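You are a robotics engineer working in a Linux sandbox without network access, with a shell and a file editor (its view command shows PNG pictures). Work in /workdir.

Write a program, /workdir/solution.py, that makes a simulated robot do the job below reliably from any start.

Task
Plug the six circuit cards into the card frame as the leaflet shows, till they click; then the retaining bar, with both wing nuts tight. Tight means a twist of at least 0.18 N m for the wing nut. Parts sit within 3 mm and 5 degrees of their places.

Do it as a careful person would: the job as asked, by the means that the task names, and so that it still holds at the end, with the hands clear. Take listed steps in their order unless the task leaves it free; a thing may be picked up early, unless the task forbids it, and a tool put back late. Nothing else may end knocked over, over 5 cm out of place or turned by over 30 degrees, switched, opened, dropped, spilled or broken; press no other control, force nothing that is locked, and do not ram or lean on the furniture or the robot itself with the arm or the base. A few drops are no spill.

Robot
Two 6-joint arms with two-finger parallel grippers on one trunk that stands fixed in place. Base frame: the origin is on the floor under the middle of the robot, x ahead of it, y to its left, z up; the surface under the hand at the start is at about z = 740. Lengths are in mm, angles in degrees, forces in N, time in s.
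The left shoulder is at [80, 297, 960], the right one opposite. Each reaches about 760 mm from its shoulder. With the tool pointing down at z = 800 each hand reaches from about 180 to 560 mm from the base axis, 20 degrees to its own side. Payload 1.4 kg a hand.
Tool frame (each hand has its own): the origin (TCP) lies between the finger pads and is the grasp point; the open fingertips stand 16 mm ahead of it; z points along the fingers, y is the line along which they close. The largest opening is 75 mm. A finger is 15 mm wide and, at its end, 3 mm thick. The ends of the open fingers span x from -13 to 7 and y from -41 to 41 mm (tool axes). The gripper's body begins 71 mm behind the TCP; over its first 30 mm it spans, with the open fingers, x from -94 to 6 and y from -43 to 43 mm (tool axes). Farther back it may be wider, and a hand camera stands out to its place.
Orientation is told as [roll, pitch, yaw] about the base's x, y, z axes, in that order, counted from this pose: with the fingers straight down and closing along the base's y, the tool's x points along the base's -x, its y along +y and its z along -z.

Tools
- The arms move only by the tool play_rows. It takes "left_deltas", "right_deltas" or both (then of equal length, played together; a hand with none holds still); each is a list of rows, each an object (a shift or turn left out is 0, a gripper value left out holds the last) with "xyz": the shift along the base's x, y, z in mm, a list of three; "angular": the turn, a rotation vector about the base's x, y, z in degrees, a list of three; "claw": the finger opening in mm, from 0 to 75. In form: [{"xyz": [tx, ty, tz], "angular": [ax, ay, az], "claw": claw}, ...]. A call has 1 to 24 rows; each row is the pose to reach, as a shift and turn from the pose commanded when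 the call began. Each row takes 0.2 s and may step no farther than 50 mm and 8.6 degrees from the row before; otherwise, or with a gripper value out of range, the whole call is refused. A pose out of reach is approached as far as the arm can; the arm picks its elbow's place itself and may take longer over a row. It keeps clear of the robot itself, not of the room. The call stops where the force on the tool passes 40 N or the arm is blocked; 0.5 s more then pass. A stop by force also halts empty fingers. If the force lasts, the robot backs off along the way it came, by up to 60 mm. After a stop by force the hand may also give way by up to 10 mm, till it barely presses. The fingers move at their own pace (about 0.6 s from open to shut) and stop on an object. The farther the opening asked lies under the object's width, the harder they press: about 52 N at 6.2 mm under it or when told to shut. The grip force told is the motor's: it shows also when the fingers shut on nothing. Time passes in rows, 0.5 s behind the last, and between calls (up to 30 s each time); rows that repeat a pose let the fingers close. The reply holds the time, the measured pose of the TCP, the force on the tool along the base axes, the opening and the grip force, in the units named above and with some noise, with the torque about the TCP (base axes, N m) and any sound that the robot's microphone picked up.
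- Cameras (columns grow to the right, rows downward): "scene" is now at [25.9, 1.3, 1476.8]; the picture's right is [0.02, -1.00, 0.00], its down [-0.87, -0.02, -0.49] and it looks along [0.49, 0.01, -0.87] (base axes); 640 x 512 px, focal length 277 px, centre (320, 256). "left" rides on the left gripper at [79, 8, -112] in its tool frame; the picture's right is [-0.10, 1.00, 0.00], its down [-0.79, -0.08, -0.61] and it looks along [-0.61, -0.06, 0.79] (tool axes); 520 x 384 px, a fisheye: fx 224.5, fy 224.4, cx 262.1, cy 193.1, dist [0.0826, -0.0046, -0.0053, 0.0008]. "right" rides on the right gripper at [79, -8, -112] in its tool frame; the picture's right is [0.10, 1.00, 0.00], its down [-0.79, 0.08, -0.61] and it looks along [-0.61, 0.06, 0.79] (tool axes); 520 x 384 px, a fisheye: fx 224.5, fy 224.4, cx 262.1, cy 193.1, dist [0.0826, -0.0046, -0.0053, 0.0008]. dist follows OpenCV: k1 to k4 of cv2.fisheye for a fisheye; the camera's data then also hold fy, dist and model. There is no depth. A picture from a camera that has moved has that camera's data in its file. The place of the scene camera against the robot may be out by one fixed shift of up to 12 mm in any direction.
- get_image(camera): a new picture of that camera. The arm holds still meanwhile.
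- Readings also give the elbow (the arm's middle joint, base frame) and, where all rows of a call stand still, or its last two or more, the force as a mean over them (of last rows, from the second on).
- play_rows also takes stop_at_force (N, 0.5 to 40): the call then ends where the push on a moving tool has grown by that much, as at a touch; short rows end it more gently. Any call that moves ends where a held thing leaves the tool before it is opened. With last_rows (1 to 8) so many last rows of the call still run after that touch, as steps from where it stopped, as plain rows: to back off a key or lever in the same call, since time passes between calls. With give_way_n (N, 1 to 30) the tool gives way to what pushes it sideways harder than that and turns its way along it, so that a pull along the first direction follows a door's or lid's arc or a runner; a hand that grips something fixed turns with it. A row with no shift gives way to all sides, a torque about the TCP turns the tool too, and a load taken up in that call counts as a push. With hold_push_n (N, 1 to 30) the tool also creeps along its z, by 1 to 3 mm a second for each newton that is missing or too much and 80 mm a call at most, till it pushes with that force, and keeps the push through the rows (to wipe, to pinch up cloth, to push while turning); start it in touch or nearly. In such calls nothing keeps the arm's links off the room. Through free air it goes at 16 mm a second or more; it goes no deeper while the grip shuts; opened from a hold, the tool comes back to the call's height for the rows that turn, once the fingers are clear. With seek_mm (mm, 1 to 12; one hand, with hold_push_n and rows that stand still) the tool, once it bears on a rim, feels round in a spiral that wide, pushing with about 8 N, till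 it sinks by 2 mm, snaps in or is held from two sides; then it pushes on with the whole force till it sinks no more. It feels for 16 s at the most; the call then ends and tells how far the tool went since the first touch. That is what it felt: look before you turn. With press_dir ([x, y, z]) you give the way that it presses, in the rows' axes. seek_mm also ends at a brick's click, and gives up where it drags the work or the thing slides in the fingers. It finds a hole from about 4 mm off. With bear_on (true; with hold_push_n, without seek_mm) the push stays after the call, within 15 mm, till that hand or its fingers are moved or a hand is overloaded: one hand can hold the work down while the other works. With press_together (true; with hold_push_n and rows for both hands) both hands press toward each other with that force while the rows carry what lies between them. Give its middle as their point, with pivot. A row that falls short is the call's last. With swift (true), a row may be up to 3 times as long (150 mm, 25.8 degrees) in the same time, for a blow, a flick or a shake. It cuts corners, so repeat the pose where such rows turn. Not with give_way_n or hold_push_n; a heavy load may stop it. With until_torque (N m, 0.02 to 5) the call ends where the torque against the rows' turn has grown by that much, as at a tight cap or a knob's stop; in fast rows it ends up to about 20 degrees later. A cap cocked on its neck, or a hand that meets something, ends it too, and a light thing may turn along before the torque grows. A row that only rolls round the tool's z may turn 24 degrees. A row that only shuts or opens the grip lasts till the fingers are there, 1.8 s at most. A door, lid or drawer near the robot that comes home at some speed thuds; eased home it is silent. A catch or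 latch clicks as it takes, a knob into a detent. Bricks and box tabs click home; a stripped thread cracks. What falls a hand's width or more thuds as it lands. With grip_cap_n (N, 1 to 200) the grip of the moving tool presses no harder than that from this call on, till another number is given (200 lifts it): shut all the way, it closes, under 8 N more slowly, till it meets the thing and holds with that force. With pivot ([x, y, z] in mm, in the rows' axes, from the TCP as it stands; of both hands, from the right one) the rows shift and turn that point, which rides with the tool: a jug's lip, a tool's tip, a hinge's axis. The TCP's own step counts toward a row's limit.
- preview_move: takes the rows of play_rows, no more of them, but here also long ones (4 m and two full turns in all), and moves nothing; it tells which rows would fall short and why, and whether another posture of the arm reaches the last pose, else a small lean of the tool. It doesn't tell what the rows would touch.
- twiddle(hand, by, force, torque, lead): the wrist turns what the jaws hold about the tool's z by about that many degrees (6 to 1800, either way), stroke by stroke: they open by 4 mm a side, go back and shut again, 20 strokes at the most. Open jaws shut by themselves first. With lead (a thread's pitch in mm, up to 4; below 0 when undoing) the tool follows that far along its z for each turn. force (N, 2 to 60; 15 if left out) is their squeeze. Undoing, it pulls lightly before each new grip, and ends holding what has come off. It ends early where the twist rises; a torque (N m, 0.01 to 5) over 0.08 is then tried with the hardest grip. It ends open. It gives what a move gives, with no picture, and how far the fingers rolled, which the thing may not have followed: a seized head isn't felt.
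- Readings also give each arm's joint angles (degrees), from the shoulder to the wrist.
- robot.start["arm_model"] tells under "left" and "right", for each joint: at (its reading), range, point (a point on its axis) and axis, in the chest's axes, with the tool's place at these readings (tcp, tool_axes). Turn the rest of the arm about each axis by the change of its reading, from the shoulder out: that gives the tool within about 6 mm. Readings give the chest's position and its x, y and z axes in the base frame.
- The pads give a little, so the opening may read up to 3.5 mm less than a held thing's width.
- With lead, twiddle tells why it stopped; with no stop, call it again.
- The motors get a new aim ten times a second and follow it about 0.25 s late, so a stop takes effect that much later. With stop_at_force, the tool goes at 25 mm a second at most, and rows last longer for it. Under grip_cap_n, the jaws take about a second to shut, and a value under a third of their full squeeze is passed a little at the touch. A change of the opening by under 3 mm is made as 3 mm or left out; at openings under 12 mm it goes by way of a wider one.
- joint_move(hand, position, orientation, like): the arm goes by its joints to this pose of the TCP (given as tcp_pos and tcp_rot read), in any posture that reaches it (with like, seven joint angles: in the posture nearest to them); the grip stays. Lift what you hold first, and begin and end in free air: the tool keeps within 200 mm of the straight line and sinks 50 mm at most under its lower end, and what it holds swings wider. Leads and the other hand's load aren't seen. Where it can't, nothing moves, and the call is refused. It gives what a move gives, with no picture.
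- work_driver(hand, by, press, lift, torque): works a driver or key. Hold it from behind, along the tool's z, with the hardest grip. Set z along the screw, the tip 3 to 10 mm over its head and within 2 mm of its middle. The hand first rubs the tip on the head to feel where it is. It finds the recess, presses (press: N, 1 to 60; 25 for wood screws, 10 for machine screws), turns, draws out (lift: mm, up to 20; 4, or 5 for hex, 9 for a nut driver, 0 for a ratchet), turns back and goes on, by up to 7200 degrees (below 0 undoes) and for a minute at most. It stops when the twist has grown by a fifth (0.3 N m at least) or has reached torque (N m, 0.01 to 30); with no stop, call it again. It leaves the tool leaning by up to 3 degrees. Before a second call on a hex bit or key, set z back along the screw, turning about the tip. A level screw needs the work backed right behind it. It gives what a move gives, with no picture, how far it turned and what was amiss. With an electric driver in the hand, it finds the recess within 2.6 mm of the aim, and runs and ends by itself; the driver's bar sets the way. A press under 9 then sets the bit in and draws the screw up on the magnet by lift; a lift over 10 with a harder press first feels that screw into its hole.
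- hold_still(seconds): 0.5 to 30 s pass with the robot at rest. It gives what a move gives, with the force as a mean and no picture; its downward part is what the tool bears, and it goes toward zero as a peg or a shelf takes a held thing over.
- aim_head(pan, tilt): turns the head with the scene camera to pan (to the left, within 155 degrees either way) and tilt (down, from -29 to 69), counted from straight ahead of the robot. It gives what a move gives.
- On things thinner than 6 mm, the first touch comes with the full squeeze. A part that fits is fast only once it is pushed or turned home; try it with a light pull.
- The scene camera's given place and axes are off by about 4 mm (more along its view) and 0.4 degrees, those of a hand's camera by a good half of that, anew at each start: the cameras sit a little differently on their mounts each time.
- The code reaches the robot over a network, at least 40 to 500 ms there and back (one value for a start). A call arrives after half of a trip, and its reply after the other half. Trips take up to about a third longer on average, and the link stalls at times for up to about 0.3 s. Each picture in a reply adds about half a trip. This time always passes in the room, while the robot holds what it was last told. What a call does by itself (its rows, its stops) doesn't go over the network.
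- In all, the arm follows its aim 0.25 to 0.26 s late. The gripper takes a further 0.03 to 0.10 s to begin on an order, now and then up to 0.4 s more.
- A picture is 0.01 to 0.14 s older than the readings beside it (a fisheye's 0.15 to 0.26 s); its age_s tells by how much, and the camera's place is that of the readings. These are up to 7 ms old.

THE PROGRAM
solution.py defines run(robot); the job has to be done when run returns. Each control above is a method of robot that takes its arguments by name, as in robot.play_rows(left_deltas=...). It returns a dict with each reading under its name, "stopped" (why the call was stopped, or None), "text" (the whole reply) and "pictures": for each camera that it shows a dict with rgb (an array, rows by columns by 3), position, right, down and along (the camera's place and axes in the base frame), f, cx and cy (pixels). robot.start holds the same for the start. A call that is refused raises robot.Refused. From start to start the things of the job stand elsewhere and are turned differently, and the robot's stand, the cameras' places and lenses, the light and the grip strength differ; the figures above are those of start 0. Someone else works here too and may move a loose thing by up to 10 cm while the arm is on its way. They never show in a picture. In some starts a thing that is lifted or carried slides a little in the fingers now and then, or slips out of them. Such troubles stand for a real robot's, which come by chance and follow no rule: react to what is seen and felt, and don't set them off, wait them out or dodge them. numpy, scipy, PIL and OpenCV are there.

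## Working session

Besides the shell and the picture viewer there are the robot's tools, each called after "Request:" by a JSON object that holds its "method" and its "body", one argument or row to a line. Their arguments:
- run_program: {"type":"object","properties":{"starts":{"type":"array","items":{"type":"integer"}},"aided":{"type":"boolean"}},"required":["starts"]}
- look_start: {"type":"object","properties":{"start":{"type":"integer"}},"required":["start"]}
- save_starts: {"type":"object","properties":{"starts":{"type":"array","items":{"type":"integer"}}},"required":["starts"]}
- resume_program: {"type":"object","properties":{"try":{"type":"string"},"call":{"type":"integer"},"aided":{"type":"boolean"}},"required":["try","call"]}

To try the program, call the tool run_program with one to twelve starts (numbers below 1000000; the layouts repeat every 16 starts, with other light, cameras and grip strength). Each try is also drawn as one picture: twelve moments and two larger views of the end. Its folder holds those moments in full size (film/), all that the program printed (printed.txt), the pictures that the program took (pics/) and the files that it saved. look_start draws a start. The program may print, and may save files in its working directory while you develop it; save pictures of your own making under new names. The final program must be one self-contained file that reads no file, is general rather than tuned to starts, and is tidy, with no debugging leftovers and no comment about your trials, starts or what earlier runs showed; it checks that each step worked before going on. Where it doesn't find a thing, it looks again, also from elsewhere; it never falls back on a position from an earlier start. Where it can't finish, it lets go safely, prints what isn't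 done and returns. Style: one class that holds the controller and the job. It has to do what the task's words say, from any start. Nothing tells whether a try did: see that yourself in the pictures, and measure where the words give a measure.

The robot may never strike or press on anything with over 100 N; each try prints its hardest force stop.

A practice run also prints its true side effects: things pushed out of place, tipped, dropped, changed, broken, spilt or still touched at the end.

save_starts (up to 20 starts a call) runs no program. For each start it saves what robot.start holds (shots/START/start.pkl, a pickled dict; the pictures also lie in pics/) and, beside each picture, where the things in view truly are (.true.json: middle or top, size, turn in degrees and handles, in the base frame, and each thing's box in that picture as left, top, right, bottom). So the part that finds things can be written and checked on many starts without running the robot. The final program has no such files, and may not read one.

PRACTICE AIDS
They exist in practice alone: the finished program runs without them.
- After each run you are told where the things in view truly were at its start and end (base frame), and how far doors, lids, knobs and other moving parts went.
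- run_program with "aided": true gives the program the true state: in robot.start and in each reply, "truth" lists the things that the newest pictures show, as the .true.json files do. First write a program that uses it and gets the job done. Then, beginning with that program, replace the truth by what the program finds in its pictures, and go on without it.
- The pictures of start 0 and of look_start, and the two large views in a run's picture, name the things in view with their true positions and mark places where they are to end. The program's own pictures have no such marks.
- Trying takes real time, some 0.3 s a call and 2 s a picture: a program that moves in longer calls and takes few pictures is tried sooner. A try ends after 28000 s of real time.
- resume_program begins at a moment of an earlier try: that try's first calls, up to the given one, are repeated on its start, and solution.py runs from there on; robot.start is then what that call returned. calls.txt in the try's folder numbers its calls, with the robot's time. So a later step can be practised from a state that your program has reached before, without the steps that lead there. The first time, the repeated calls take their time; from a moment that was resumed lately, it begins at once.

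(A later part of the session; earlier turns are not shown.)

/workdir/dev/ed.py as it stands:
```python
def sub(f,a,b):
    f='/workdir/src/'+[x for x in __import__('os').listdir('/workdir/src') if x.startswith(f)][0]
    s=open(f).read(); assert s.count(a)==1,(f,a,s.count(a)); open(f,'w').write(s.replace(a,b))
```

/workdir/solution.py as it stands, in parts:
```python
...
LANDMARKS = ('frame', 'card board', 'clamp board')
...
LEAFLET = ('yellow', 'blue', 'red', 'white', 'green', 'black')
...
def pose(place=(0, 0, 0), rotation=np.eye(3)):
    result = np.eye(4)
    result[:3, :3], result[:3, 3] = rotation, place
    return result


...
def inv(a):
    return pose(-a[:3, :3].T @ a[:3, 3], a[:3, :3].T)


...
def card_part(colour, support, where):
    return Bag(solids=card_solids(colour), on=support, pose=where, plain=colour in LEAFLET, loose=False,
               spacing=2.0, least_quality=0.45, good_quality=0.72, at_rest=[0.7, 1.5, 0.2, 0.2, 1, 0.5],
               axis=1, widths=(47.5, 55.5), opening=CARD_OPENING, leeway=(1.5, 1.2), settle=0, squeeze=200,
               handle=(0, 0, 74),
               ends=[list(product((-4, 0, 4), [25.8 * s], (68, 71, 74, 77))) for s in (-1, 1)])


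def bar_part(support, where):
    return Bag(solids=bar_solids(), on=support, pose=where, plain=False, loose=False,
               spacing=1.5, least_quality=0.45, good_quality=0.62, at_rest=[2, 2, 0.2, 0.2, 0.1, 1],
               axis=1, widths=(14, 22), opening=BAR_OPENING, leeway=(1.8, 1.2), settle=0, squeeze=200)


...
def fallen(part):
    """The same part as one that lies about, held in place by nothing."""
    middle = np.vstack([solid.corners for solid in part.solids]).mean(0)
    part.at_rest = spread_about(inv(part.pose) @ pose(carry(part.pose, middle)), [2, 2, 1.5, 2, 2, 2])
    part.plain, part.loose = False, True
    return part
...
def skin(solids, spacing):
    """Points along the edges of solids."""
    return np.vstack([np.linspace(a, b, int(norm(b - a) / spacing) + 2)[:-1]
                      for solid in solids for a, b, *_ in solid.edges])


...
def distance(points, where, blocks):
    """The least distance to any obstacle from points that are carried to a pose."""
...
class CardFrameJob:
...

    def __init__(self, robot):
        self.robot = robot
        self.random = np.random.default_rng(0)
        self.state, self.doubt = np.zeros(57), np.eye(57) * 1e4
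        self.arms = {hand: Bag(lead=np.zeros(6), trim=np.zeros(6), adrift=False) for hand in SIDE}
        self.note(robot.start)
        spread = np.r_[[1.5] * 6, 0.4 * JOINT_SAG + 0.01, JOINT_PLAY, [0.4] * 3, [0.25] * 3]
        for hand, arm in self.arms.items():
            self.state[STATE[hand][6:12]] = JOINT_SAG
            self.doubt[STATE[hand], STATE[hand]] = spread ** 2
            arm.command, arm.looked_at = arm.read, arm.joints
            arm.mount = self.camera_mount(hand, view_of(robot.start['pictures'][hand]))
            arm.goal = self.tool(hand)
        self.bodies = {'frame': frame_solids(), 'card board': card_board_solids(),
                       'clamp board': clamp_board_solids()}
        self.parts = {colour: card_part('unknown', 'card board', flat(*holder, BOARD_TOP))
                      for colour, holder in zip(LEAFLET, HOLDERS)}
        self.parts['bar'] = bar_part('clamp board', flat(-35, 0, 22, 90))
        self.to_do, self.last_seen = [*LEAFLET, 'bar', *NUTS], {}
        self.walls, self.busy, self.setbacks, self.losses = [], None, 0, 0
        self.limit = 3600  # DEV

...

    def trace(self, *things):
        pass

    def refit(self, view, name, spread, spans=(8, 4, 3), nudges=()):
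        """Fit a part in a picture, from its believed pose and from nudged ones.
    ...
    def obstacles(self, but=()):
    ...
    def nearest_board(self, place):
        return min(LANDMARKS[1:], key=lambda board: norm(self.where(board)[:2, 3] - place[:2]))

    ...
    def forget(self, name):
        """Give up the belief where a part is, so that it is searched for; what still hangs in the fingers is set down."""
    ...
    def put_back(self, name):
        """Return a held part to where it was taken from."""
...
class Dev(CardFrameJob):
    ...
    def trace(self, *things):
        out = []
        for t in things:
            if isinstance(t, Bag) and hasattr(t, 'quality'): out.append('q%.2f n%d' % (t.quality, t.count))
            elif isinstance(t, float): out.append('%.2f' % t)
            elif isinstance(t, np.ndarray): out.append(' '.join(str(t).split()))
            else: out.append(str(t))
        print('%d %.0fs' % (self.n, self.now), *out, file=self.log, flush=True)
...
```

```bash
cd /workdir && cat src/70_cards.py src/72_bar.py src/74_nuts.py src/76_screw.py
```

```text
    # -------------------------------------------------------------- the cards

    def slot(self, colour, height=CARD_HOME):
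        return self.where('frame') @ pose((SLOTS[LEAFLET.index(colour)], 0, height))

    def card_move(self, colour):
        """The best hand and grip for a card, and the holder where it must be gripped anew, if any."""
        ways = list(product(SIDE, (0, 180), range(-10, 46, 5)))
        grips = [pinch(CARD_HANDLE, yaw, lean, 5.5) for _, yaw, lean in ways]
        blocks, board = self.obstacles(but=[colour]), self.where('card board')

        def costs(where, rise):
            return np.array([awkwardness(hand, where @ grip, rise, CARD_OPENING, blocks) + abs(lean) / 20
                             + (hand == 'right') + self.whim() for (hand, _, lean), grip in zip(ways, grips)])

        take = costs(self.where(colour), 30)
        put = costs(self.slot(colour), 62) + [2 * (room_left(hand, self.slot(colour, 125) @ grip) < 2)
                                              for (hand, _, _), grip in zip(ways, grips)]
        options, detour = [(take + put, None)], max(9 - 3 * self.setbacks, 3)
        for holder in self.free_holders(but=colour):
            there = costs(board @ holder, 34)
            options.append((take + there + (there + put).min() + detour, holder))
        totals, holder = min(options, key=lambda option: option[0].min())
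        self.trace('grip', colour, totals.min(), ways[totals.argmin()], None if holder is None else (holder[:2, 3], yaw_of(holder)))
        if totals.min() > IMPOSSIBLE:
            raise RuntimeError(f'the {colour} card is out of reach')
        return ways[totals.argmin()][0], grips[totals.argmin()], holder

    def shelve(self, colour, holder):
        """Stand the held card in a holder of the card board."""
        hand, tab = self.parts[colour].on, [(0, -32, 0), (0, 16, 0)]

        def place(height):
            return raised(self.where('card board') @ holder, height)

        self.steer(colour, lambda: place(19), tab, (1.0, 1.5), 9, 'card board')
        if self.feel_in(colour, place(6.5), tab):
            self.lower(colour, place(-2))
            self.unsettle('card board', 2, 0.5)
            self.track(self.look(hand), colour, sure=False)
            self.trace('shelved', step_of(inv(place(0)) @ self.where(colour)))
            if (np.abs(carry(inv(place(CARD_TAB)) @ self.where(colour), (0, 0, CARD_TAB))) < (3, 5, 4)).all():
                self.parts[colour] = card_part(colour, hand, self.parts[colour].pose)
                return self.let_go(colour, 'card board', place(0) @ CARD_SLOUCH)
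        self.glide(hand, raised(self.tool(hand), 25))
        raise RuntimeError(f'the {colour} card does not go into a holder')

    def raise_card(self, colour):
        """Stand a fallen card in a holder, or first lay it where that can be done."""
        blocks, board, holders = self.obstacles(but=[colour]), self.where('card board'), self.free_holders()

        def into_holder(hand, grip):
            costs = [awkwardness(hand, board @ holder @ inv(squared(inv(grip), 1)), 34, CARD_OPENING, blocks)
                     + self.whim() for holder in holders]
            if min(costs) < IMPOSSIBLE:
                return min(costs), holders[np.argmin(costs)]

        def fits(where):
            return any(into_holder(hand, grip) for hand in SIDE
                       for _, grip in self.end_grips(hand, colour, where, (-35, 40)))

        move = self.best_move(colour, into_holder,
                              lambda hand, grip: self.set_down_plan(colour, hand, grip, 90, fits))
        if move is None:
            raise RuntimeError(f'the {colour} card lies out of reach')
        self.trace('RAISE', move.hand, move.to_goal, move.cost, move.target[:3, 3], tilt_of(move.target), tilt_of(move.grip @ pose(rotation=DOWN)), purchase(inv(move.grip), self.parts[colour].ends))
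        if not move.to_goal:
            return self.lay_aside(colour, move, 45)
        if self.parts[colour].on not in SIDE:
            self.take(move.hand, colour, move.grip, 45)
        self.shelve(colour, move.target)
        self.sort_cards()

    def plug_card(self, colour):
        """Take a card to its slot, or to a holder on the way; says whether it is home."""
        card = self.parts[colour]
        if card.loose:
            self.raise_card(colour)
            return False
        if card.on not in SIDE:
            hand, grip, card.stopover = self.card_move(colour)
            self.take(hand, colour, grip, 30)
        if card.stopover is not None:
            self.shelve(colour, card.stopover)
            return False
        hand, corners = card.on, [(0, -38, CARD_TAB), (0, 38, CARD_TAB)]
        self.steer(colour, lambda: self.slot(colour, GUIDE_TOP - 3), corners, (1.3, 3), 10)
        self.lower(colour, self.slot(colour, GUIDE_TOP - 13))
        if (any(self.lower(colour, self.slot(colour, GUIDE_TOP - 23), 2, push) < 6 for push in ((0, 4), (4, 9)))
                and self.lower(colour, self.slot(colour), 3, (4, 7)) < 16):
            for start, force in ((7, 20), (0, 27)):
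                pushed = self.press(hand, (0, 0, -force), (0, 0, -start), 6)
                self.trace('pushed', pushed.clicked, self.reply.get(hand + '_contact_force'))
                self.press(hand, (0, 0, 0), (0, 0, 0 if pushed.stopped else -force))
                self.track(self.look(hand), colour)
                proud = (carry(self.where(colour), CARD_HANDLE) - carry(self.slot(colour), CARD_HANDLE))[2]
                self.trace('end', step_of(inv(self.slot(colour)) @ self.where(colour)))
                if proud < (3.0 if pushed.clicked else 0.8):
                    self.let_go(colour, 'frame', self.slot(colour))
                    return True
                if proud > 12:
                    break
        self.glide(hand, raised(self.tool(hand), TABLE + GUIDE_TOP + 12 - self.where(colour)[2, 3]), 3)
        raise RuntimeError(f'the {colour} card does not go home')

    # -------------------------------------------------------------- the bar

    def bar_grip(self):
        """The hand, grip and way round that reach both the bar and the studs best."""
        options, blocks = [], self.obstacles(but=['bar'])
        for hand, yaw, lean, x, depth in product(SIDE, (0, 180), range(0, 46, 5), (36, 0, 72, -36), (7, 4, 1.5)):
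            grip = pinch((x if yaw else -x, 0, BAR_THICKNESS / 2), yaw, lean, depth)
            take = self.where('bar') @ grip
            if clearance(hand, gripper_skin(hand, BAR_OPENING), take, blocks) > 0.5:
                for flip in (0, 180):
                    put = self.where('frame') @ flat(0, 0, POST_TOP, flip) @ grip
                    cost = sum(awkwardness(hand, tool, 35, BAR_OPENING, blocks) for tool in (take, put))
                    cost += lean / 10 + abs(x - 36) / 6 + 7 - depth + self.whim()
                    options.append((cost, hand, grip, flip))
        cost, *best = min(options, key=lambda option: option[0], default=[np.inf])
        self.trace('grip bar', cost, best and (best[0], tilt_of(best[1]), best[1][:3, 3], best[2]))
        if cost > IMPOSSIBLE:
            raise RuntimeError('the bar is out of reach')
        return best

    def lay_bar(self, name):
        """Lay the bar over the studs, down onto both posts."""
        bar = self.parts[name]
        if bar.on not in SIDE:
            hand, grip, bar.flip = self.bar_grip()
            if not bar.loose:
                self.locate(self.inspect(hand, bar.on, spot=bar.pose[:3, 3]), name)
            self.take(hand, name, grip, 30)
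        hand, holes = bar.on, [(x, 0, 0) for x in STUDS]

        def place(height):
            return self.where('frame') @ flat(0, 0, height, bar.flip)

        self.thread(name, place, holes)
        for depth in (1, 7):
            self.lower(name, place(POST_TOP - depth), 2)
            self.track(self.look(hand), name)
            miss = carry(inv(place(POST_TOP)) @ self.where(name), holes) - holes
            self.trace('end', miss)
            if np.abs(miss).max() < 3.5:
                self.let_go(name, 'frame', place(POST_TOP))
                return True
        self.lower(name, place(STUD_TOP + 10))
        raise RuntimeError('the bar does not come down on the posts')

    # -------------------------------------------------------------- finding and standing the nuts

    def nut_places(self, view, middle, half):
        """Places round `middle` where a picture shows something like a lying or standing nut."""
        camera, bare = self.camera(view), Bag(**{**vars(view.beyond), 'free': view.beyond.free.copy()})
        for name in LANDMARKS:
            solids = [s for s in self.bodies[name] if s.edges and s.colour != 'wood'] + self.load_of(name)
            if name != 'clamp board':
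                hide(bare, solids, inv(camera) @ self.where(name), 2)
        rests = [rest for rest in nut_rests() if round(tilt_of(rest)) in (0, 90) and rest[2, 3] < 9]
        places = likely_places(bare, camera, model_of(nut_solids(), 1.3), rests,
                               np.r_[middle[:2], TABLE + 14], half)
        self.trace('places', [(round(s, 2), p[:2].round()) for s, p in places[:4]])
        known = [self.where(name)[:2, 3] for name in NUTS if name in self.parts]
        return [(score, place) for score, place in places
                if score > 0.17 and self.front < place[0] < self.back - 50 and place[1] > self.side
                and all(norm(place[:2] - other) > 22 for other in known)]

    def study(self, name, place):
        """Make out from two sides how a nut lies at a place; says whether one is there."""
        hand, support = self.nearest_hand(place), self.nearest_board(place)
        spot, views, blanks = carry(inv(self.where(support)), place) * (1, 1, 0), [], 0
        self.grip(hand, NUT_OPENING)
        for turn in (-45, 45, 90, -90, 0):
            place = carry(self.where(support), spot)
            lookout = self.vantage(hand, place, bearing_of(hand, place) + turn, 805)
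            if lookout is None or len(views) == 2 or blanks == 2:
                continue
            self.travel(hand, lookout)
            self.parts.pop(name, None)
            view = self.look(hand)
            places = self.nut_places(view, carry(self.where(support), spot), 45)
            if not places:
                blanks += 1
                continue
            if not views:
                spot = carry(inv(self.where(support)), places[0][1]) * (1, 1, 0)
            views.append((view.beyond, inv(self.where(support)) @ self.camera(view)))
        if not views:
            return False
        score, found = best_rest(views, model_of(nut_solids(), 1.3), nut_rests(), spot)
        self.trace('study', name, score, found, tilt_of(found.pose), found.pose[:3, 3])
        if score < 0.23 or found.quality < 0.48:
            return False
        self.parts[name] = nut_part(support, found.pose)
        return True

    def find_nut(self, name, near):
        """Search near a place, then round the clamp board, then round the other things.

        The other nut is noted too if it shows, so that the hands keep clear of it.
        """
        rounds = [[('clamp board', (0, y, 0)) for y in (-125, 0, 115)],
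                  [('frame', (x, y, 0)) for x, y in ((-150, 0), (0, 110), (150, 0), (0, -110))],
                  [('card board', (0, y, 0)) for y in (-125, 115)]]
        if near is not None:
            if self.study(name, near):
                return
            mark = min(LANDMARKS, key=lambda mark: norm(self.where(mark)[:2, 3] - near[:2]))
            rounds.insert(0, [(mark, carry(inv(self.where(mark)), near) * (1, 1, 0))])
        for lookouts in rounds:
            places, tried = [], []
            for mark, spot in lookouts:
                view = self.inspect(self.nearest_hand(carry(self.where(mark), spot)), mark, 0, 900, spot)
                places += [(score, mark, carry(inv(self.where(mark)), place))
                           for score, place in self.nut_places(view, carry(self.where(mark), spot), 200)]
            for score, mark, spot in sorted(places, key=lambda place: -place[0]):
                place = carry(self.where(mark), spot)
                missing = [nut for nut in (name, *NUTS) if nut not in self.parts and (nut == name or score > 0.27)]
                if missing and len(tried) < 5 and all(norm(place - other) > 25 for other in tried):
                    tried.append(place)
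                    self.study(missing[0], place)
            if name in self.parts:
                return
        raise RuntimeError(f'the {name} is not to be seen')

    def rough_move(self, name):
        """Any grip at all on a nut whose wing tips are out of reach, and a free place to lay it."""
        nut, where, blocks = self.parts[name], self.where(name), self.obstacles(but=[name])
        body, grips = skin(nut.solids, 2), []
        middle = carry(where, body.mean(0))
        hand = self.nearest_hand(middle)
        for yaw, lean, aside in product(HEADINGS, range(-35, 46, 5), (-4, 0, 4)):
            tool = aim(middle, yaw, lean) @ pose((aside, 0, 4 - FINGERTIP))
            room = min(self.room(hand, tool), self.room(hand, raised(tool, 25)))
            if room < 1 or not self.in_sight(hand, tool, middle):
                continue
            tool = lowest_clear(hand, gripper_skin(hand, NUT_OPENING), tool, blocks)
            if tool is not None:
                hold = purchase(inv(tool) @ where, [body])
                grips.append((max(5 - room, 0) / 4 - 10 * hold + self.whim(), inv(where) @ tool))
        nut.axis, nut.widths = None, (3, 36)
        for cost, grip in sorted(grips, key=lambda grip: grip[0])[:5]:
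            plan = self.set_down_plan(name, hand, grip, tilt_of(where))
            if plan:
                return Bag(cost=cost, hand=hand, grip=grip, target=plan[1], to_goal=False)
        raise RuntimeError(f'the {name} lies out of reach')

    def next_move(self, name, reaches):
        """What to do with a nut that is bound for a stud.

        It goes there at once if a hand can hold it upright over the stud. Otherwise it is stood
        where a hand can take it so, stood anywhere, or laid ready for being stood up.
        """
        def upright(grip):
            return lean_for(squared(inv(grip), 0), 0)

        def onto_stud(hand, grip):
            miss, lean = upright(grip)
            costs = reaches.get((hand, lean))
            if miss < 6 and costs is not None and costs.min() < 8:
                return costs.min(), aim((0, 0, 0), HEADINGS[costs.argmin()], lean)

        def fits(where):
            return any(onto_stud(hand, grip) for hand, lean in reaches
                       for _, grip in self.end_grips(hand, name, where, [lean]))

        def ready(hand, where):
            return any(upright(grip)[0] < 17 for _, grip in self.end_grips(hand, name, where, (-35, -30, 40, 45)))

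        if self.parts[name].axis is None:
            raise LookupError(f'it is not known how the {name} lies')
        return self.best_move(
            name, onto_stud,
            lambda hand, grip: self.set_down_plan(name, hand, grip, 0, fits),
            lambda hand, grip: self.set_down_plan(name, hand, grip, 0),
            lambda hand, grip: self.set_down_plan(name, hand, grip, 90, lambda where: ready(hand, where)),
        ) or self.rough_move(name)

    # -------------------------------------------------------------- working at the studs

    def on_stud(self, x, height, heading, lean):
        """The tool's pose round a nut that is at this height on a stud."""
        wings = carry(self.where('frame'), np.add((x, 0, height), NUT_WINGS))
        return pinch(wings, heading, lean, 7.5) @ pose((0.8, 0, 0))

    def reaches(self, x):
        """For each hand and lean, how awkward the hand is at a stud of the full frame, by heading."""
        frame, reaches = self.where('frame'), {}
        blocks = self.obstacles(but=NUTS) + [block(frame, (-128, 128), (-9, 9), (0, NUT_SEAT)),
                                             block(frame, (-96, 96), (-38, 38), (0, CARD_HOME + CARD_TOP))]
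        for hand, lean in product(SIDE, range(0, 46, 5)):
            turns = wrap(HEADINGS - bearing_of(hand, carry(frame, (x, 0, 0))))
            costs = np.abs(turns) / 120 + lean / 20 + [
                awkwardness(hand, self.on_stud(x, NUT_SEAT, heading, lean), 22, NUT_OPENING, blocks)
                for heading in HEADINGS]
            if costs.min() < IMPOSSIBLE:
                reaches[hand, lean] = costs
        return reaches

    def stroke_plan(self, reaches):
        """The hand, lean, first heading and sweep of the best strokes at a stud."""
        plans = [Bag(cost=costs[np.arange(k - sweep // 10, k + 1)].max() + 3 * (sweep == 90) + self.whim(),
                     hand=hand, lean=lean, first=HEADINGS[k], sweep=sweep)
                 for ((hand, lean), costs), sweep, k in product(reaches.items(), (90, 180), range(len(HEADINGS)))]
        return min(plans, key=lambda plan: plan.cost, default=Bag(cost=IMPOSSIBLE))

    def draw_frame(self, x, reaches):
        """Draw the frame a little way by one post, half lifting it, toward the middle of the bench."""
        (hand, lean), costs = min(reaches.items(), key=lambda reach: reach[1].min())

        def wanted():
            return self.on_stud(x, POST_TOP - 24, HEADINGS[costs.argmin()], lean)

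        self.grip(hand, NUT_OPENING)
        self.travel(hand, raised(wanted(), 45))
        self.look(hand)
        self.home_in(hand, wanted, lambda: self.look(hand), [(0, 0, 10)], (2.0, 3.0), 20)
        self.grip(hand, 0)
        start = self.tool(hand)
        way = unit((BENCH_MIDDLE - start[:3, 3]) * (1, 1, 0))
        force = 3 * way + (0, 0, 10)
        self.press(hand, force)
        for lead in range(10, 101, 5):
            self.follow(hand, [arm_joints(hand, shifted(start, lead * way))], [force])
            self.trace('drawn', lead, self.tool(hand)[:3, 3] - start[:3, 3], self.reply.get(hand + '_contact_force'))
            if (self.tool(hand) - start)[:3, 3] @ way > FRAME_DRAW or self.arms[hand].adrift:
                break
        moved = (self.tool(hand) - start)[:3, 3] * (1, 1, 0)
        self.follow(hand, [arm_joints(hand, shifted(start, moved))] * 5, np.linspace(force, 0, 5))
        self.grip(hand, NUT_OPENING)
        self.glide(hand, raised(self.arms[hand].goal, 45), 8)
        self.relocate('frame', shifted(self.where('frame'), moved))
        self.inspect(hand, 'frame')

    def bring_studs_in_reach(self):
        for x in STUDS:
            reaches = self.reaches(x)
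            self.trace('stud', x, self.stroke_plan(reaches))
            if reaches and self.stroke_plan(reaches).cost > 9.5:
                return self.draw_frame(x, reaches)

    def twist(self, hand):
        """The clockwise torque about the vertical, by the reading and by how far the joints trail."""
        arm = self.arms[hand]
        jacobian = arm_jacobian(hand, arm.joints)
        jacobian[:3] = np.degrees(jacobian[:3]) / 1000
        lag = np.degrees(jacobian.T / JOINT_STIFFNESS[:, None])
        likely = np.diag(np.square([1.5, 1.5, 2.0, 0.04, 0.04, 0.6]))
        noise = np.diag(np.square([0.15, 0.4, 0.5, 0.5, 0.25, 0.2]))
        wrench = likely @ lag.T @ np.linalg.solve(lag @ likely @ lag.T + noise, arm.target - arm.joints)
        self.trace('twist', -wrench[5], arm.torque[2], arm.opening)
        return (arm.torque[2] - wrench[5]) / 2

    def watch_nut(self, hand, name):
        """Look at a nut on a stud and correct its turn; returns the height at which it shows."""
        nut, view = self.parts[name], self.look(hand)
        found = self.refit(view, name, [0.5, 0.5, 1.0, 0.5, 0.5, 4], (4, 3))
        if found.quality < nut.good_quality:
            turns = [flat(0, 0, 0, turn) for turn in range(-75, 91, 15) if turn]
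            other = self.refit(view, name, [0.5, 0.5, 1.5, 0.5, 0.5, 90], (4, 3), turns)
            found = other if other.quality > found.quality + 0.06 else found
        self.trace('nut', found, found.pose[:3, 3], nut.pose[2, 3], yaw_of(self.where('frame') @ found.pose))
        turn = yaw_of(inv(nut.pose) @ found.pose)
        if abs(turn) > 6:
            nut.pose = nut.pose @ flat(0, 0, 0, turn)
        return found.pose[2, 3]

    def screw(self, name, x, plan):
        """Turn a nut down its stud, gripping it by the wing tips or the hub; says whether it ends tight."""
        hand, nut = plan.hand, self.parts[name]
        heading, twists, total = plan.first, [0.05], 0.0

        def tool(heading):
            return self.on_stud(x, nut.pose[2, 3], heading, plan.lean)

        def start():
            return min(plan.first + 8 - (plan.first + 8 - yaw_of(self.where(name))) % 90, plan.first + 2)

        def by_tips():
            return abs(wrap(start() - yaw_of(self.where(name)), 180)) > 45

        def swing(start, end, step, height):
            headings = np.linspace(start, end, int(abs(end - start) / step) + 2)[1:]
            self.follow(hand, [arm_joints(hand, raised(tool(h), height)) for h in headings])

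        self.grip(hand, NUT_OPENING)
        self.travel(hand, raised(tool(heading), 22))
        self.watch_nut(hand, name)
        while total < 3600:
            if total >= self.limit: self.glide(hand, raised(self.arms[hand].goal, 22), 8); return True  # DEV
            if start() - heading > 30:
                swing(heading, start() - 15, 8, 6)
            self.home_in(hand, lambda: tool(start()), lambda: by_tips() and self.watch_nut(hand, name),
                         [(0, -15, 9), (0, 15, 9)], (2.3, 2.0), 5)
            heading, end = start(), plan.first - (plan.sweep if by_tips() else 90)
            width = self.grip(hand, 0)
            self.trace('GRIP', by_tips(), width, heading - plan.first, total, step_of(inv(tool(heading)) @ self.tool(hand)))
            if width < 8:
                self.grip(hand, NUT_OPENING)
                raise LookupError(f'the {name} is not on its stud')
            before, extra = self.tool(hand), 0.0
            while heading > end + 1 and extra < TIGHT:
                free_run = (nut.pose[2, 3] - NUT_SEAT - 0.2) / PITCH * 360 + yaw_of(self.tool(hand) @ inv(before))
                step = min(heading - end, max(free_run, 20) if extra < 0.09 else 5)
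                swing(heading, heading - step, 7, -1.5)
                heading -= step
                twists.append(self.twist(hand))
                extra = twists[-1] - np.median(twists)
            turn = wrap(yaw_of(self.tool(hand) @ inv(before)) + 90) - 90
            total -= turn
            nut.pose = nut.pose @ flat(0, 0, max(turn * PITCH / 360, NUT_SEAT - nut.pose[2, 3]), turn)
            self.grip(hand, NUT_OPENING)
            if extra >= TIGHT and self.watch_nut(hand, name) < NUT_SEAT + 1.8:
                self.trace('TIGHT', total, extra)
                self.glide(hand, raised(self.arms[hand].goal, 22), 8)
                return True
        self.glide(hand, raised(self.arms[hand].goal, 22), 8)
        raise RuntimeError(f'the {name} does not get tight')

    def fasten(self, name):
        """Bring a wing nut a step nearer to its stud, or screw it on; says whether it is tight."""
        x = STUDS[NUTS.index(name)]
        nut, reaches = self.parts[name], self.reaches(x)
        plan = self.stroke_plan(reaches)
        self.trace('plan', plan)
        if plan.cost >= IMPOSSIBLE:
            raise RuntimeError('a stud is out of reach')
        if nut.on != 'frame':
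            move = self.next_move(name, reaches)
            self.trace('MOVE', move.hand, move.to_goal, move.cost, move.target[:3, 3], tilt_of(move.target), arm_joints(move.hand, self.where(name) @ move.grip).round())
            if not move.to_goal:
                self.lay_aside(name, move, 25)
                return False
            if nut.on not in SIDE:
                self.take(move.hand, name, move.grip, 25)

            def place(height):
                return flat(*carry(self.where('frame'), (x, 0, height)), yaw_of(move.target @ nut.pose))

            self.thread(name, place, [(0, 0, 0)])
            self.let_go(name, 'frame', place(NUT_LOOSE))
        return self.screw(name, x, plan)
```

```bash
cd /workdir && cat dev/ed.py && cp -r src tmp/src_043 && grep -h "holder \|fallen " runs/043_*/trace.txt | cut -c1-140 | head -90
```

```text
def sub(f,a,b):
    f='/workdir/src/'+[x for x in __import__('os').listdir('/workdir/src') if x.startswith(f)][0]
    s=open(f).read(); assert s.count(a)==1,(f,a,s.count(a)); open(f,'w').write(s.replace(a,b))
58 118s holder blue q0.78 n366 [ 50.57 -91.68 10.02]
127 244s holder white q0.46 n475 [50.08 17.08 9.97]
127 244s fallen white q0.58 n278 [403.46 85.94 804. ] 127.11
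131 257s holder white q0.46 n479 [ 0.33 14.98 9.88]
131 257s fallen white q0.61 n363 [314.58 266.32 827.65] 161.87
38 104s holder yellow q0.29 n115 [-0.61 35.58 10.09]
38 104s fallen yellow q0.79 n375 [513.13 225.61 753.91] 88.93
103 259s holder white q0.42 n457 [ 1.43 49.95 9.99]
103 259s fallen white q0.73 n343 [347.32 395.26 758.06] 76.48
39 90s holder yellow q0.41 n115 [ 0.97 33.65 9.89]
39 90s fallen yellow q0.75 n378 [729.31 26.63 824.51] 165.07
149 313s holder black q0.78 n442 [ 0.51 -90.31 10.06]
67 141s holder blue q0.77 n380 [ 50.37 -88.5 9.89]
145 286s holder white q0.48 n487 [ -50.79 -100.13 9.99]
145 286s fallen white q0.34 n335 [496.12 462.19 861.73] 141.48
149 299s holder white q0.44 n266 [-50.57 -83.27 9.96]
149 299s fallen white q0.45 n381 [648.3 238.32 871.37] 166.52
153 312s holder white q0.37 n226 [48.6 30.02 10.08]
153 312s fallen white q0.70 n426 [399.62 178.7 835.04] 167.59
208 471s holder green q0.47 n540 [-52.46 18.4 9.81]
208 471s fallen green q0.60 n448 [525.38 210.36 807.02] 121.73
212 486s holder green q0.44 n471 [50.79 32.31 9.68]
212 486s fallen green q0.60 n416 [523.1 205.49 806.71] 123.73
219 512s holder green q0.41 n216 [ 51.08 -97.96 9.99]
219 512s fallen green q0.59 n499 [515.04 191.65 811.75] 129.46
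223 526s holder green q0.46 n123 [ 0.35 24.29 9.91]
223 526s fallen green None None None
231 550s holder green q0.48 n539 [-52.58 20.67 9.9 ]
231 550s fallen green q0.60 n445 [524.98 209.12 805.64] 121.36
61 137s holder blue q0.47 n320 [ 48.28 -95.58 10.18]
61 137s fallen blue q0.56 n299 [ 348.59 -102.08 860.73] 165.54
65 150s holder blue q0.67 n130 [ 47.75 -94.11 10.27]
85 209s holder blue q0.52 n509 [-1.21 33.85 10.04]
85 209s fallen blue q0.68 n337 [328.27 -66.6 842.96] 160.59
180 400s holder black q0.78 n370 [ 1.16 -88.5 10.06]
38 90s holder yellow q0.34 n488 [-1.91 24.24 9.55]
38 90s fallen yellow q0.79 n348 [502.73 169.81 749.46] 15.76
74 175s holder red q0.75 n303 [50.05 29.68 9.77]
156 362s holder white q0.42 n230 [-50.33 -85.14 10. ]
156 362s fallen white q0.72 n369 [511.12 150.45 789.74] 123.56
242 570s holder yellow q0.37 n168 [-48.54 -96.17 10.02]
242 570s fallen yellow q0.60 n170 [521.41 -10.6 845.84] 166.87
246 583s holder yellow q0.35 n484 [-1.66 33.76 9.76]
246 583s fallen yellow q0.55 n173 [439.03 51.71 844.31] 154.04
253 606s holder yellow q0.47 n104 [ -0.14 -102.56 10.11]
253 606s fallen yellow q0.62 n330 [529.66 175.73 781.76] 57.13
265 642s holder yellow q0.36 n358 [-48.12 31.21 10. ]
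265 642s fallen yellow None None None
269 654s holder yellow q0.35 n482 [-1.65 33.02 9.82]
269 654s fallen yellow q0.64 n182 [440.03 29.15 839.04] 162.31
128 308s holder red q0.39 n424 [51.24 33.63 9.72]
128 308s fallen red q0.64 n460 [516.88 146.34 777.31] 100.21
196 470s holder black q0.78 n364 [ 0.52 -88.98 9.91]
116 221s holder red q0.73 n440 [50.71 31.21 9.97]
190 360s holder green q0.54 n242 [ 52.8 -90.11 10.14]
190 360s fallen green q0.79 n466 [372.57 257.43 756.59] 98.76
212 405s holder green q0.46 n344 [-51.59 -73.84 10.15]
212 405s fallen green q0.75 n468 [331.3 352.83 779.38] 97.29
236 457s holder green q0.45 n312 [ 51.66 -90.83 10.17]
236 457s fallen green q0.75 n469 [322.18 282.66 779.51] 97.35
260 508s holder green q0.46 n341 [-51.72 -90.69 10.24]
260 508s fallen green q0.78 n458 [341.12 337.31 805.61] 131.76
66 153s holder blue q0.42 n245 [ 49.45 -97.13 10.04]
66 153s fallen blue q0.71 n484 [336. 103.39 740.41] 70.10
79 190s holder blue q0.37 n429 [ 49.43 -83.71 9.93]
79 190s fallen blue q0.73 n478 [335.34 105.23 738.8 ] 68.25
89 217s holder blue q0.38 n406 [ 49.32 -84.14 9.94]
89 217s fallen blue q0.73 n478 [335.46 105.42 739.31] 68.34
99 243s holder blue q0.37 n422 [ 49.39 -84.22 9.87]
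99 243s fallen blue q0.73 n478 [335.18 105.79 739.13] 68.44
109 270s holder blue q0.39 n407 [ 49.22 -84.81 10.02]
109 270s fallen blue q0.74 n478 [335.11 106. 739.22] 68.56
119 297s holder blue q0.39 n416 [ 49.13 -84.57 9.94]
119 297s fallen blue q0.73 n478 [335.17 106.23 739.18] 68.53
129 324s holder blue q0.40 n414 [ 49.24 -84.32 10.01]
129 324s fallen blue q0.72 n466 [334.9 106.41 739.18] 68.43
138 349s holder blue q0.39 n408 [ 49.2 -84.36 9.9 ]
138 349s fallen blue q0.73 n466 [334.95 106.42 739.26] 68.54
148 375s holder blue q0.39 n418 [ 49.28 -84.42 9.97]
148 375s fallen blue q0.72 n478 [334.68 106.66 739.73] 68.47
158 401s holder blue q0.39 n411 [ 49.26 -84.32 9.93]
158 401s fallen blue q0.73 n478 [334.64 106.86 739.19] 68.40
168 428s holder blue q0.40 n410 [ 49.3 -84.44 9.98]
168 428s fallen blue q0.73 n478 [334.49 106.89 739.34] 68.43
178 454s holder blue q0.38 n401 [ 49.05 -84.5 9.88]
178 454s fallen blue q0.73 n466 [334.49 106.93 739.09] 68.55
187 478s holder blue q0.38 n407 [ 49.21 -84.45 9.97]
187 478s fallen blue q0.74 n478 [334.4 106.8 739.28] 68.47
210 524s holder red q0.44 n317 [ 52.06 -100.55 10.11]
210 524s fallen red q0.71 n422 [437.24 188.22 770.06] 86.07
```

```bash
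cd /workdir && cat dev/s.sh dev/t.sh dev/x45.py; ls runs | tail -15; ls runs/043_start1
```

```text
#!/bin/bash
# usage: s.sh RUN : setbacks per start
for d in /workdir/runs/$1*; do echo "== $(basename $d) $(grep -h 'END wall' $d/trace.txt) tight: $(grep -h TIGHT $d/trace.txt | awk '{printf "%d/%s ",$4,$5}')"; grep -hE "LOST|SETBACK|PUT BACK|STOPPED|regain|thud|crack|cut$|refus" $d/trace.txt | cut -c1-${W:-120} | uniq -f2 | head -${N:-8}; done
#!/bin/bash
# usage: t.sh RUN [extra exclude regex]
grep -vE "PIC|route -?0.0|sight c|${2:-zzzz}" /workdir/runs/$1*/trace.txt -h | cut -c1-${W:-170}
CAP=1300
def main(j):
    rng=np.random.default_rng(int(j.robot.start['left_tcp_pos'][0]*10))
    order=rng.permutation(6); todo={LEAFLET[order[0]]:'lift',LEAFLET[order[1]]:'carry','bar':'carry'}
    take=j.take
    def drop(hand,name,grip,rise):
        mode=todo.pop(name,None)
        take(hand,name,grip,rise)
        if not mode: return
        w=j.where(name); goal=j.arms[hand].goal
        if mode=='lift': j.glide(hand,shifted(goal,w[:3,0]*rng.uniform(-6,6)))
        else:
            to=(j.slot(name,80) if name in LEAFLET else raised(j.where('frame'),130))@inv(j.parts[name].pose) if name!='bar' else (j.where('frame')@flat(0,0,135,j.parts['bar'].flip))@inv(j.parts[name].pose)
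            path=j.route(hand,goal,to); j.follow(hand,path[:max(1,int(len(path)*rng.uniform(0.2,0.9)))])
        j.trace('DROP',name,mode,j.where(name)[:3,3])
        j.grip(hand,70 if name in LEAFLET else 40); j.call('hold_still',seconds=0.5); j.grip(hand,0)
        raise LookupError('dropped')
    j.take=drop
    j.to_do=[*LEAFLET,'bar']
    j.work()
039_start28
039_start4
039_start6
040_start101
041_start93
043_start0
043_start1
043_start2
043_start25
043_start27
043_start28
043_start3
043_start4
043_start5
043_start6
before black.pkl
before blue.pkl
before green.pkl
before red.pkl
before white.pkl
before yellow.pkl
calls.txt
film
film.png
pics
printed.txt
snaps.pkl
solution.py
trace.txt
```

```bash
cd /workdir && python3 - <<'E'
import sys; sys.path.insert(0,'dev')
from ed import sub
sub('67','key=lambda fit: fit.quality * (fit.count > 100))','key=lambda fit: fit.quality * (fit.count > 220))')
sub('67','if found.quality > 0.56 and found.count > 100:','if found.quality > 0.6 and found.count > 220:')
sub('67','''            if found and found.quality > 0.6 and found.count > 100:
                board = self.nearest_board(found.pose[:3, 3])
                where = inv(self.where(board)) @ found.pose
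                self.parts[name] = fallen(card_part(name, board, where) if name in LEAFLET else bar_part(board, where))
                return
''','''            if found and found.quality > 0.6 and found.count > 100:
                board = self.nearest_board(found.pose[:3, 3])
                where = inv(self.where(board)) @ found.pose
                part = fallen(card_part(name, board, where) if name in LEAFLET else bar_part(board, where))
                if distance(skin(part.solids, 4), found.pose, self.obstacles()) < 5:
                    self.parts[name] = part
                    return
''')
sub('30','''    part.plain, part.loose = False, True
''','''    part.plain, part.loose, part.least_quality = False, True, 0.38
''')
sub('80','''        """Give up the belief where a part is, so that it is searched for; what still hangs in the fingers is set down."""
''','''        """Give up the belief where a part is; what still hangs in the fingers is set down."""
''')
sub('80','''    def abandon(self, name):
''','''    def start_over(self, name):
        """Put a held part back; one that lies about has to be made out anew."""
        part = self.parts.get(name)
        if part and part.loose and part.on in LANDMARKS[1:]:
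            return self.forget(name)
        self.put_back(name)

    def abandon(self, name):
''')
sub('80','''                if self.setbacks > 4:
                    break
                if remedy != self.forget:
                    remedy = None if self.setbacks % 2 else self.put_back
''','''                if remedy != self.forget:
                    remedy = None if self.setbacks % 2 else self.start_over
            if self.setbacks > 4 or self.losses > 6:
                break
''')
E
cat > dev/build.py <<'E'
"""Builds the final solution.py from src/ without the development lines."""
import ast, glob, re, sys
text = ''
for f in sorted(glob.glob('/workdir/src/[0-9]*.py')):
    part = open(f).read().strip('\n')
    first = part.split('\n')[0]
    gap = '' if not text else '\n\n' if first.startswith('    ') or '/04_' in f or '/05_' in f else '\n\n\n'
    text += gap + part
text += '\n'
text = text.replace('    def trace(self, *things):\n        pass\n\n', '')
lines = [l for l in text.split('\n') if 'self.trace(' not in l and not l.rstrip().endswith('# DEV')]
text = re.sub(r'\n{4,}', '\n\n\n', '\n'.join(lines))
tree = ast.parse(text)
names = [n.id for n in ast.walk(tree) if isinstance(n, ast.Name) and isinstance(n.ctx, ast.Load)]
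attrs = [n.attr for n in ast.walk(tree) if isinstance(n, ast.Attribute) and isinstance(n.ctx, ast.Load)]
for n in ast.walk(tree):
    if isinstance(n, ast.FunctionDef):
        if n.name not in names + attrs + ['run', '__init__']: print('unused function', n.name)
        loads = {m.id for m in ast.walk(n) if isinstance(m, ast.Name) and isinstance(m.ctx, ast.Load)}
        for m in ast.walk(n):
            if isinstance(m, ast.Name) and isinstance(m.ctx, ast.Store) and m.id not in loads and m.id != '_': print('unused local', n.name, m.id)
        for a in n.args.args:
            if a.arg not in loads: print('unused arg', n.name, a.arg)
    if isinstance(n, (ast.Import, ast.ImportFrom)):
        for a in n.names:
            if (a.asname or a.name) not in names: print('unused import', a.name)
    if isinstance(n, ast.Attribute) and isinstance(n.ctx, ast.Store) and n.attr not in attrs: print('unread attribute', n.attr)
    if isinstance(n, ast.Call) and getattr(n.func, 'id', '') == 'Bag':
        for k in n.keywords:
            if k.arg and k.arg not in attrs: print('unread field', k.arg)
for n in tree.body:
    if isinstance(n, ast.Assign):
        for m in ast.walk(n.targets[0]):
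            if isinstance(m, ast.Name) and m.id not in names: print('unused constant', m.id)
import builtins
defined = {m.id for m in ast.walk(tree) if isinstance(m, ast.Name) and isinstance(m.ctx, ast.Store)} | {m.name for m in ast.walk(tree) if isinstance(m, (ast.FunctionDef, ast.ClassDef))} | {m.arg for m in ast.walk(tree) if isinstance(m, ast.arg)} | {a.asname or a.name for m in ast.walk(tree) if isinstance(m, (ast.Import, ast.ImportFrom)) for a in m.names} | {m.name for m in ast.walk(tree) if isinstance(m, ast.ExceptHandler)} | set(dir(builtins))
print('undefined', set(names) - defined)
for k, l in enumerate(text.split('\n')):
    if len(l) > 120: print('long', k + 1, len(l), l.strip()[:60])
print(len(text.split('\n')), 'lines')
open(sys.argv[1] if len(sys.argv) > 1 else '/workdir/solution.py', 'w').write(text)
E
python3 dev/build.py tmp/final.py
```

```text
unused arg line self
unused arg run_in self
unused arg nearest_hand self
unread field raw
undefined set()
long 727 124 return best_fit(views, model_of(bar_solids(), 1.5), [(score,
long 2367 123 print('Not in place: ' + ', '.join(missing) + '.' if missing
2372 lines
```

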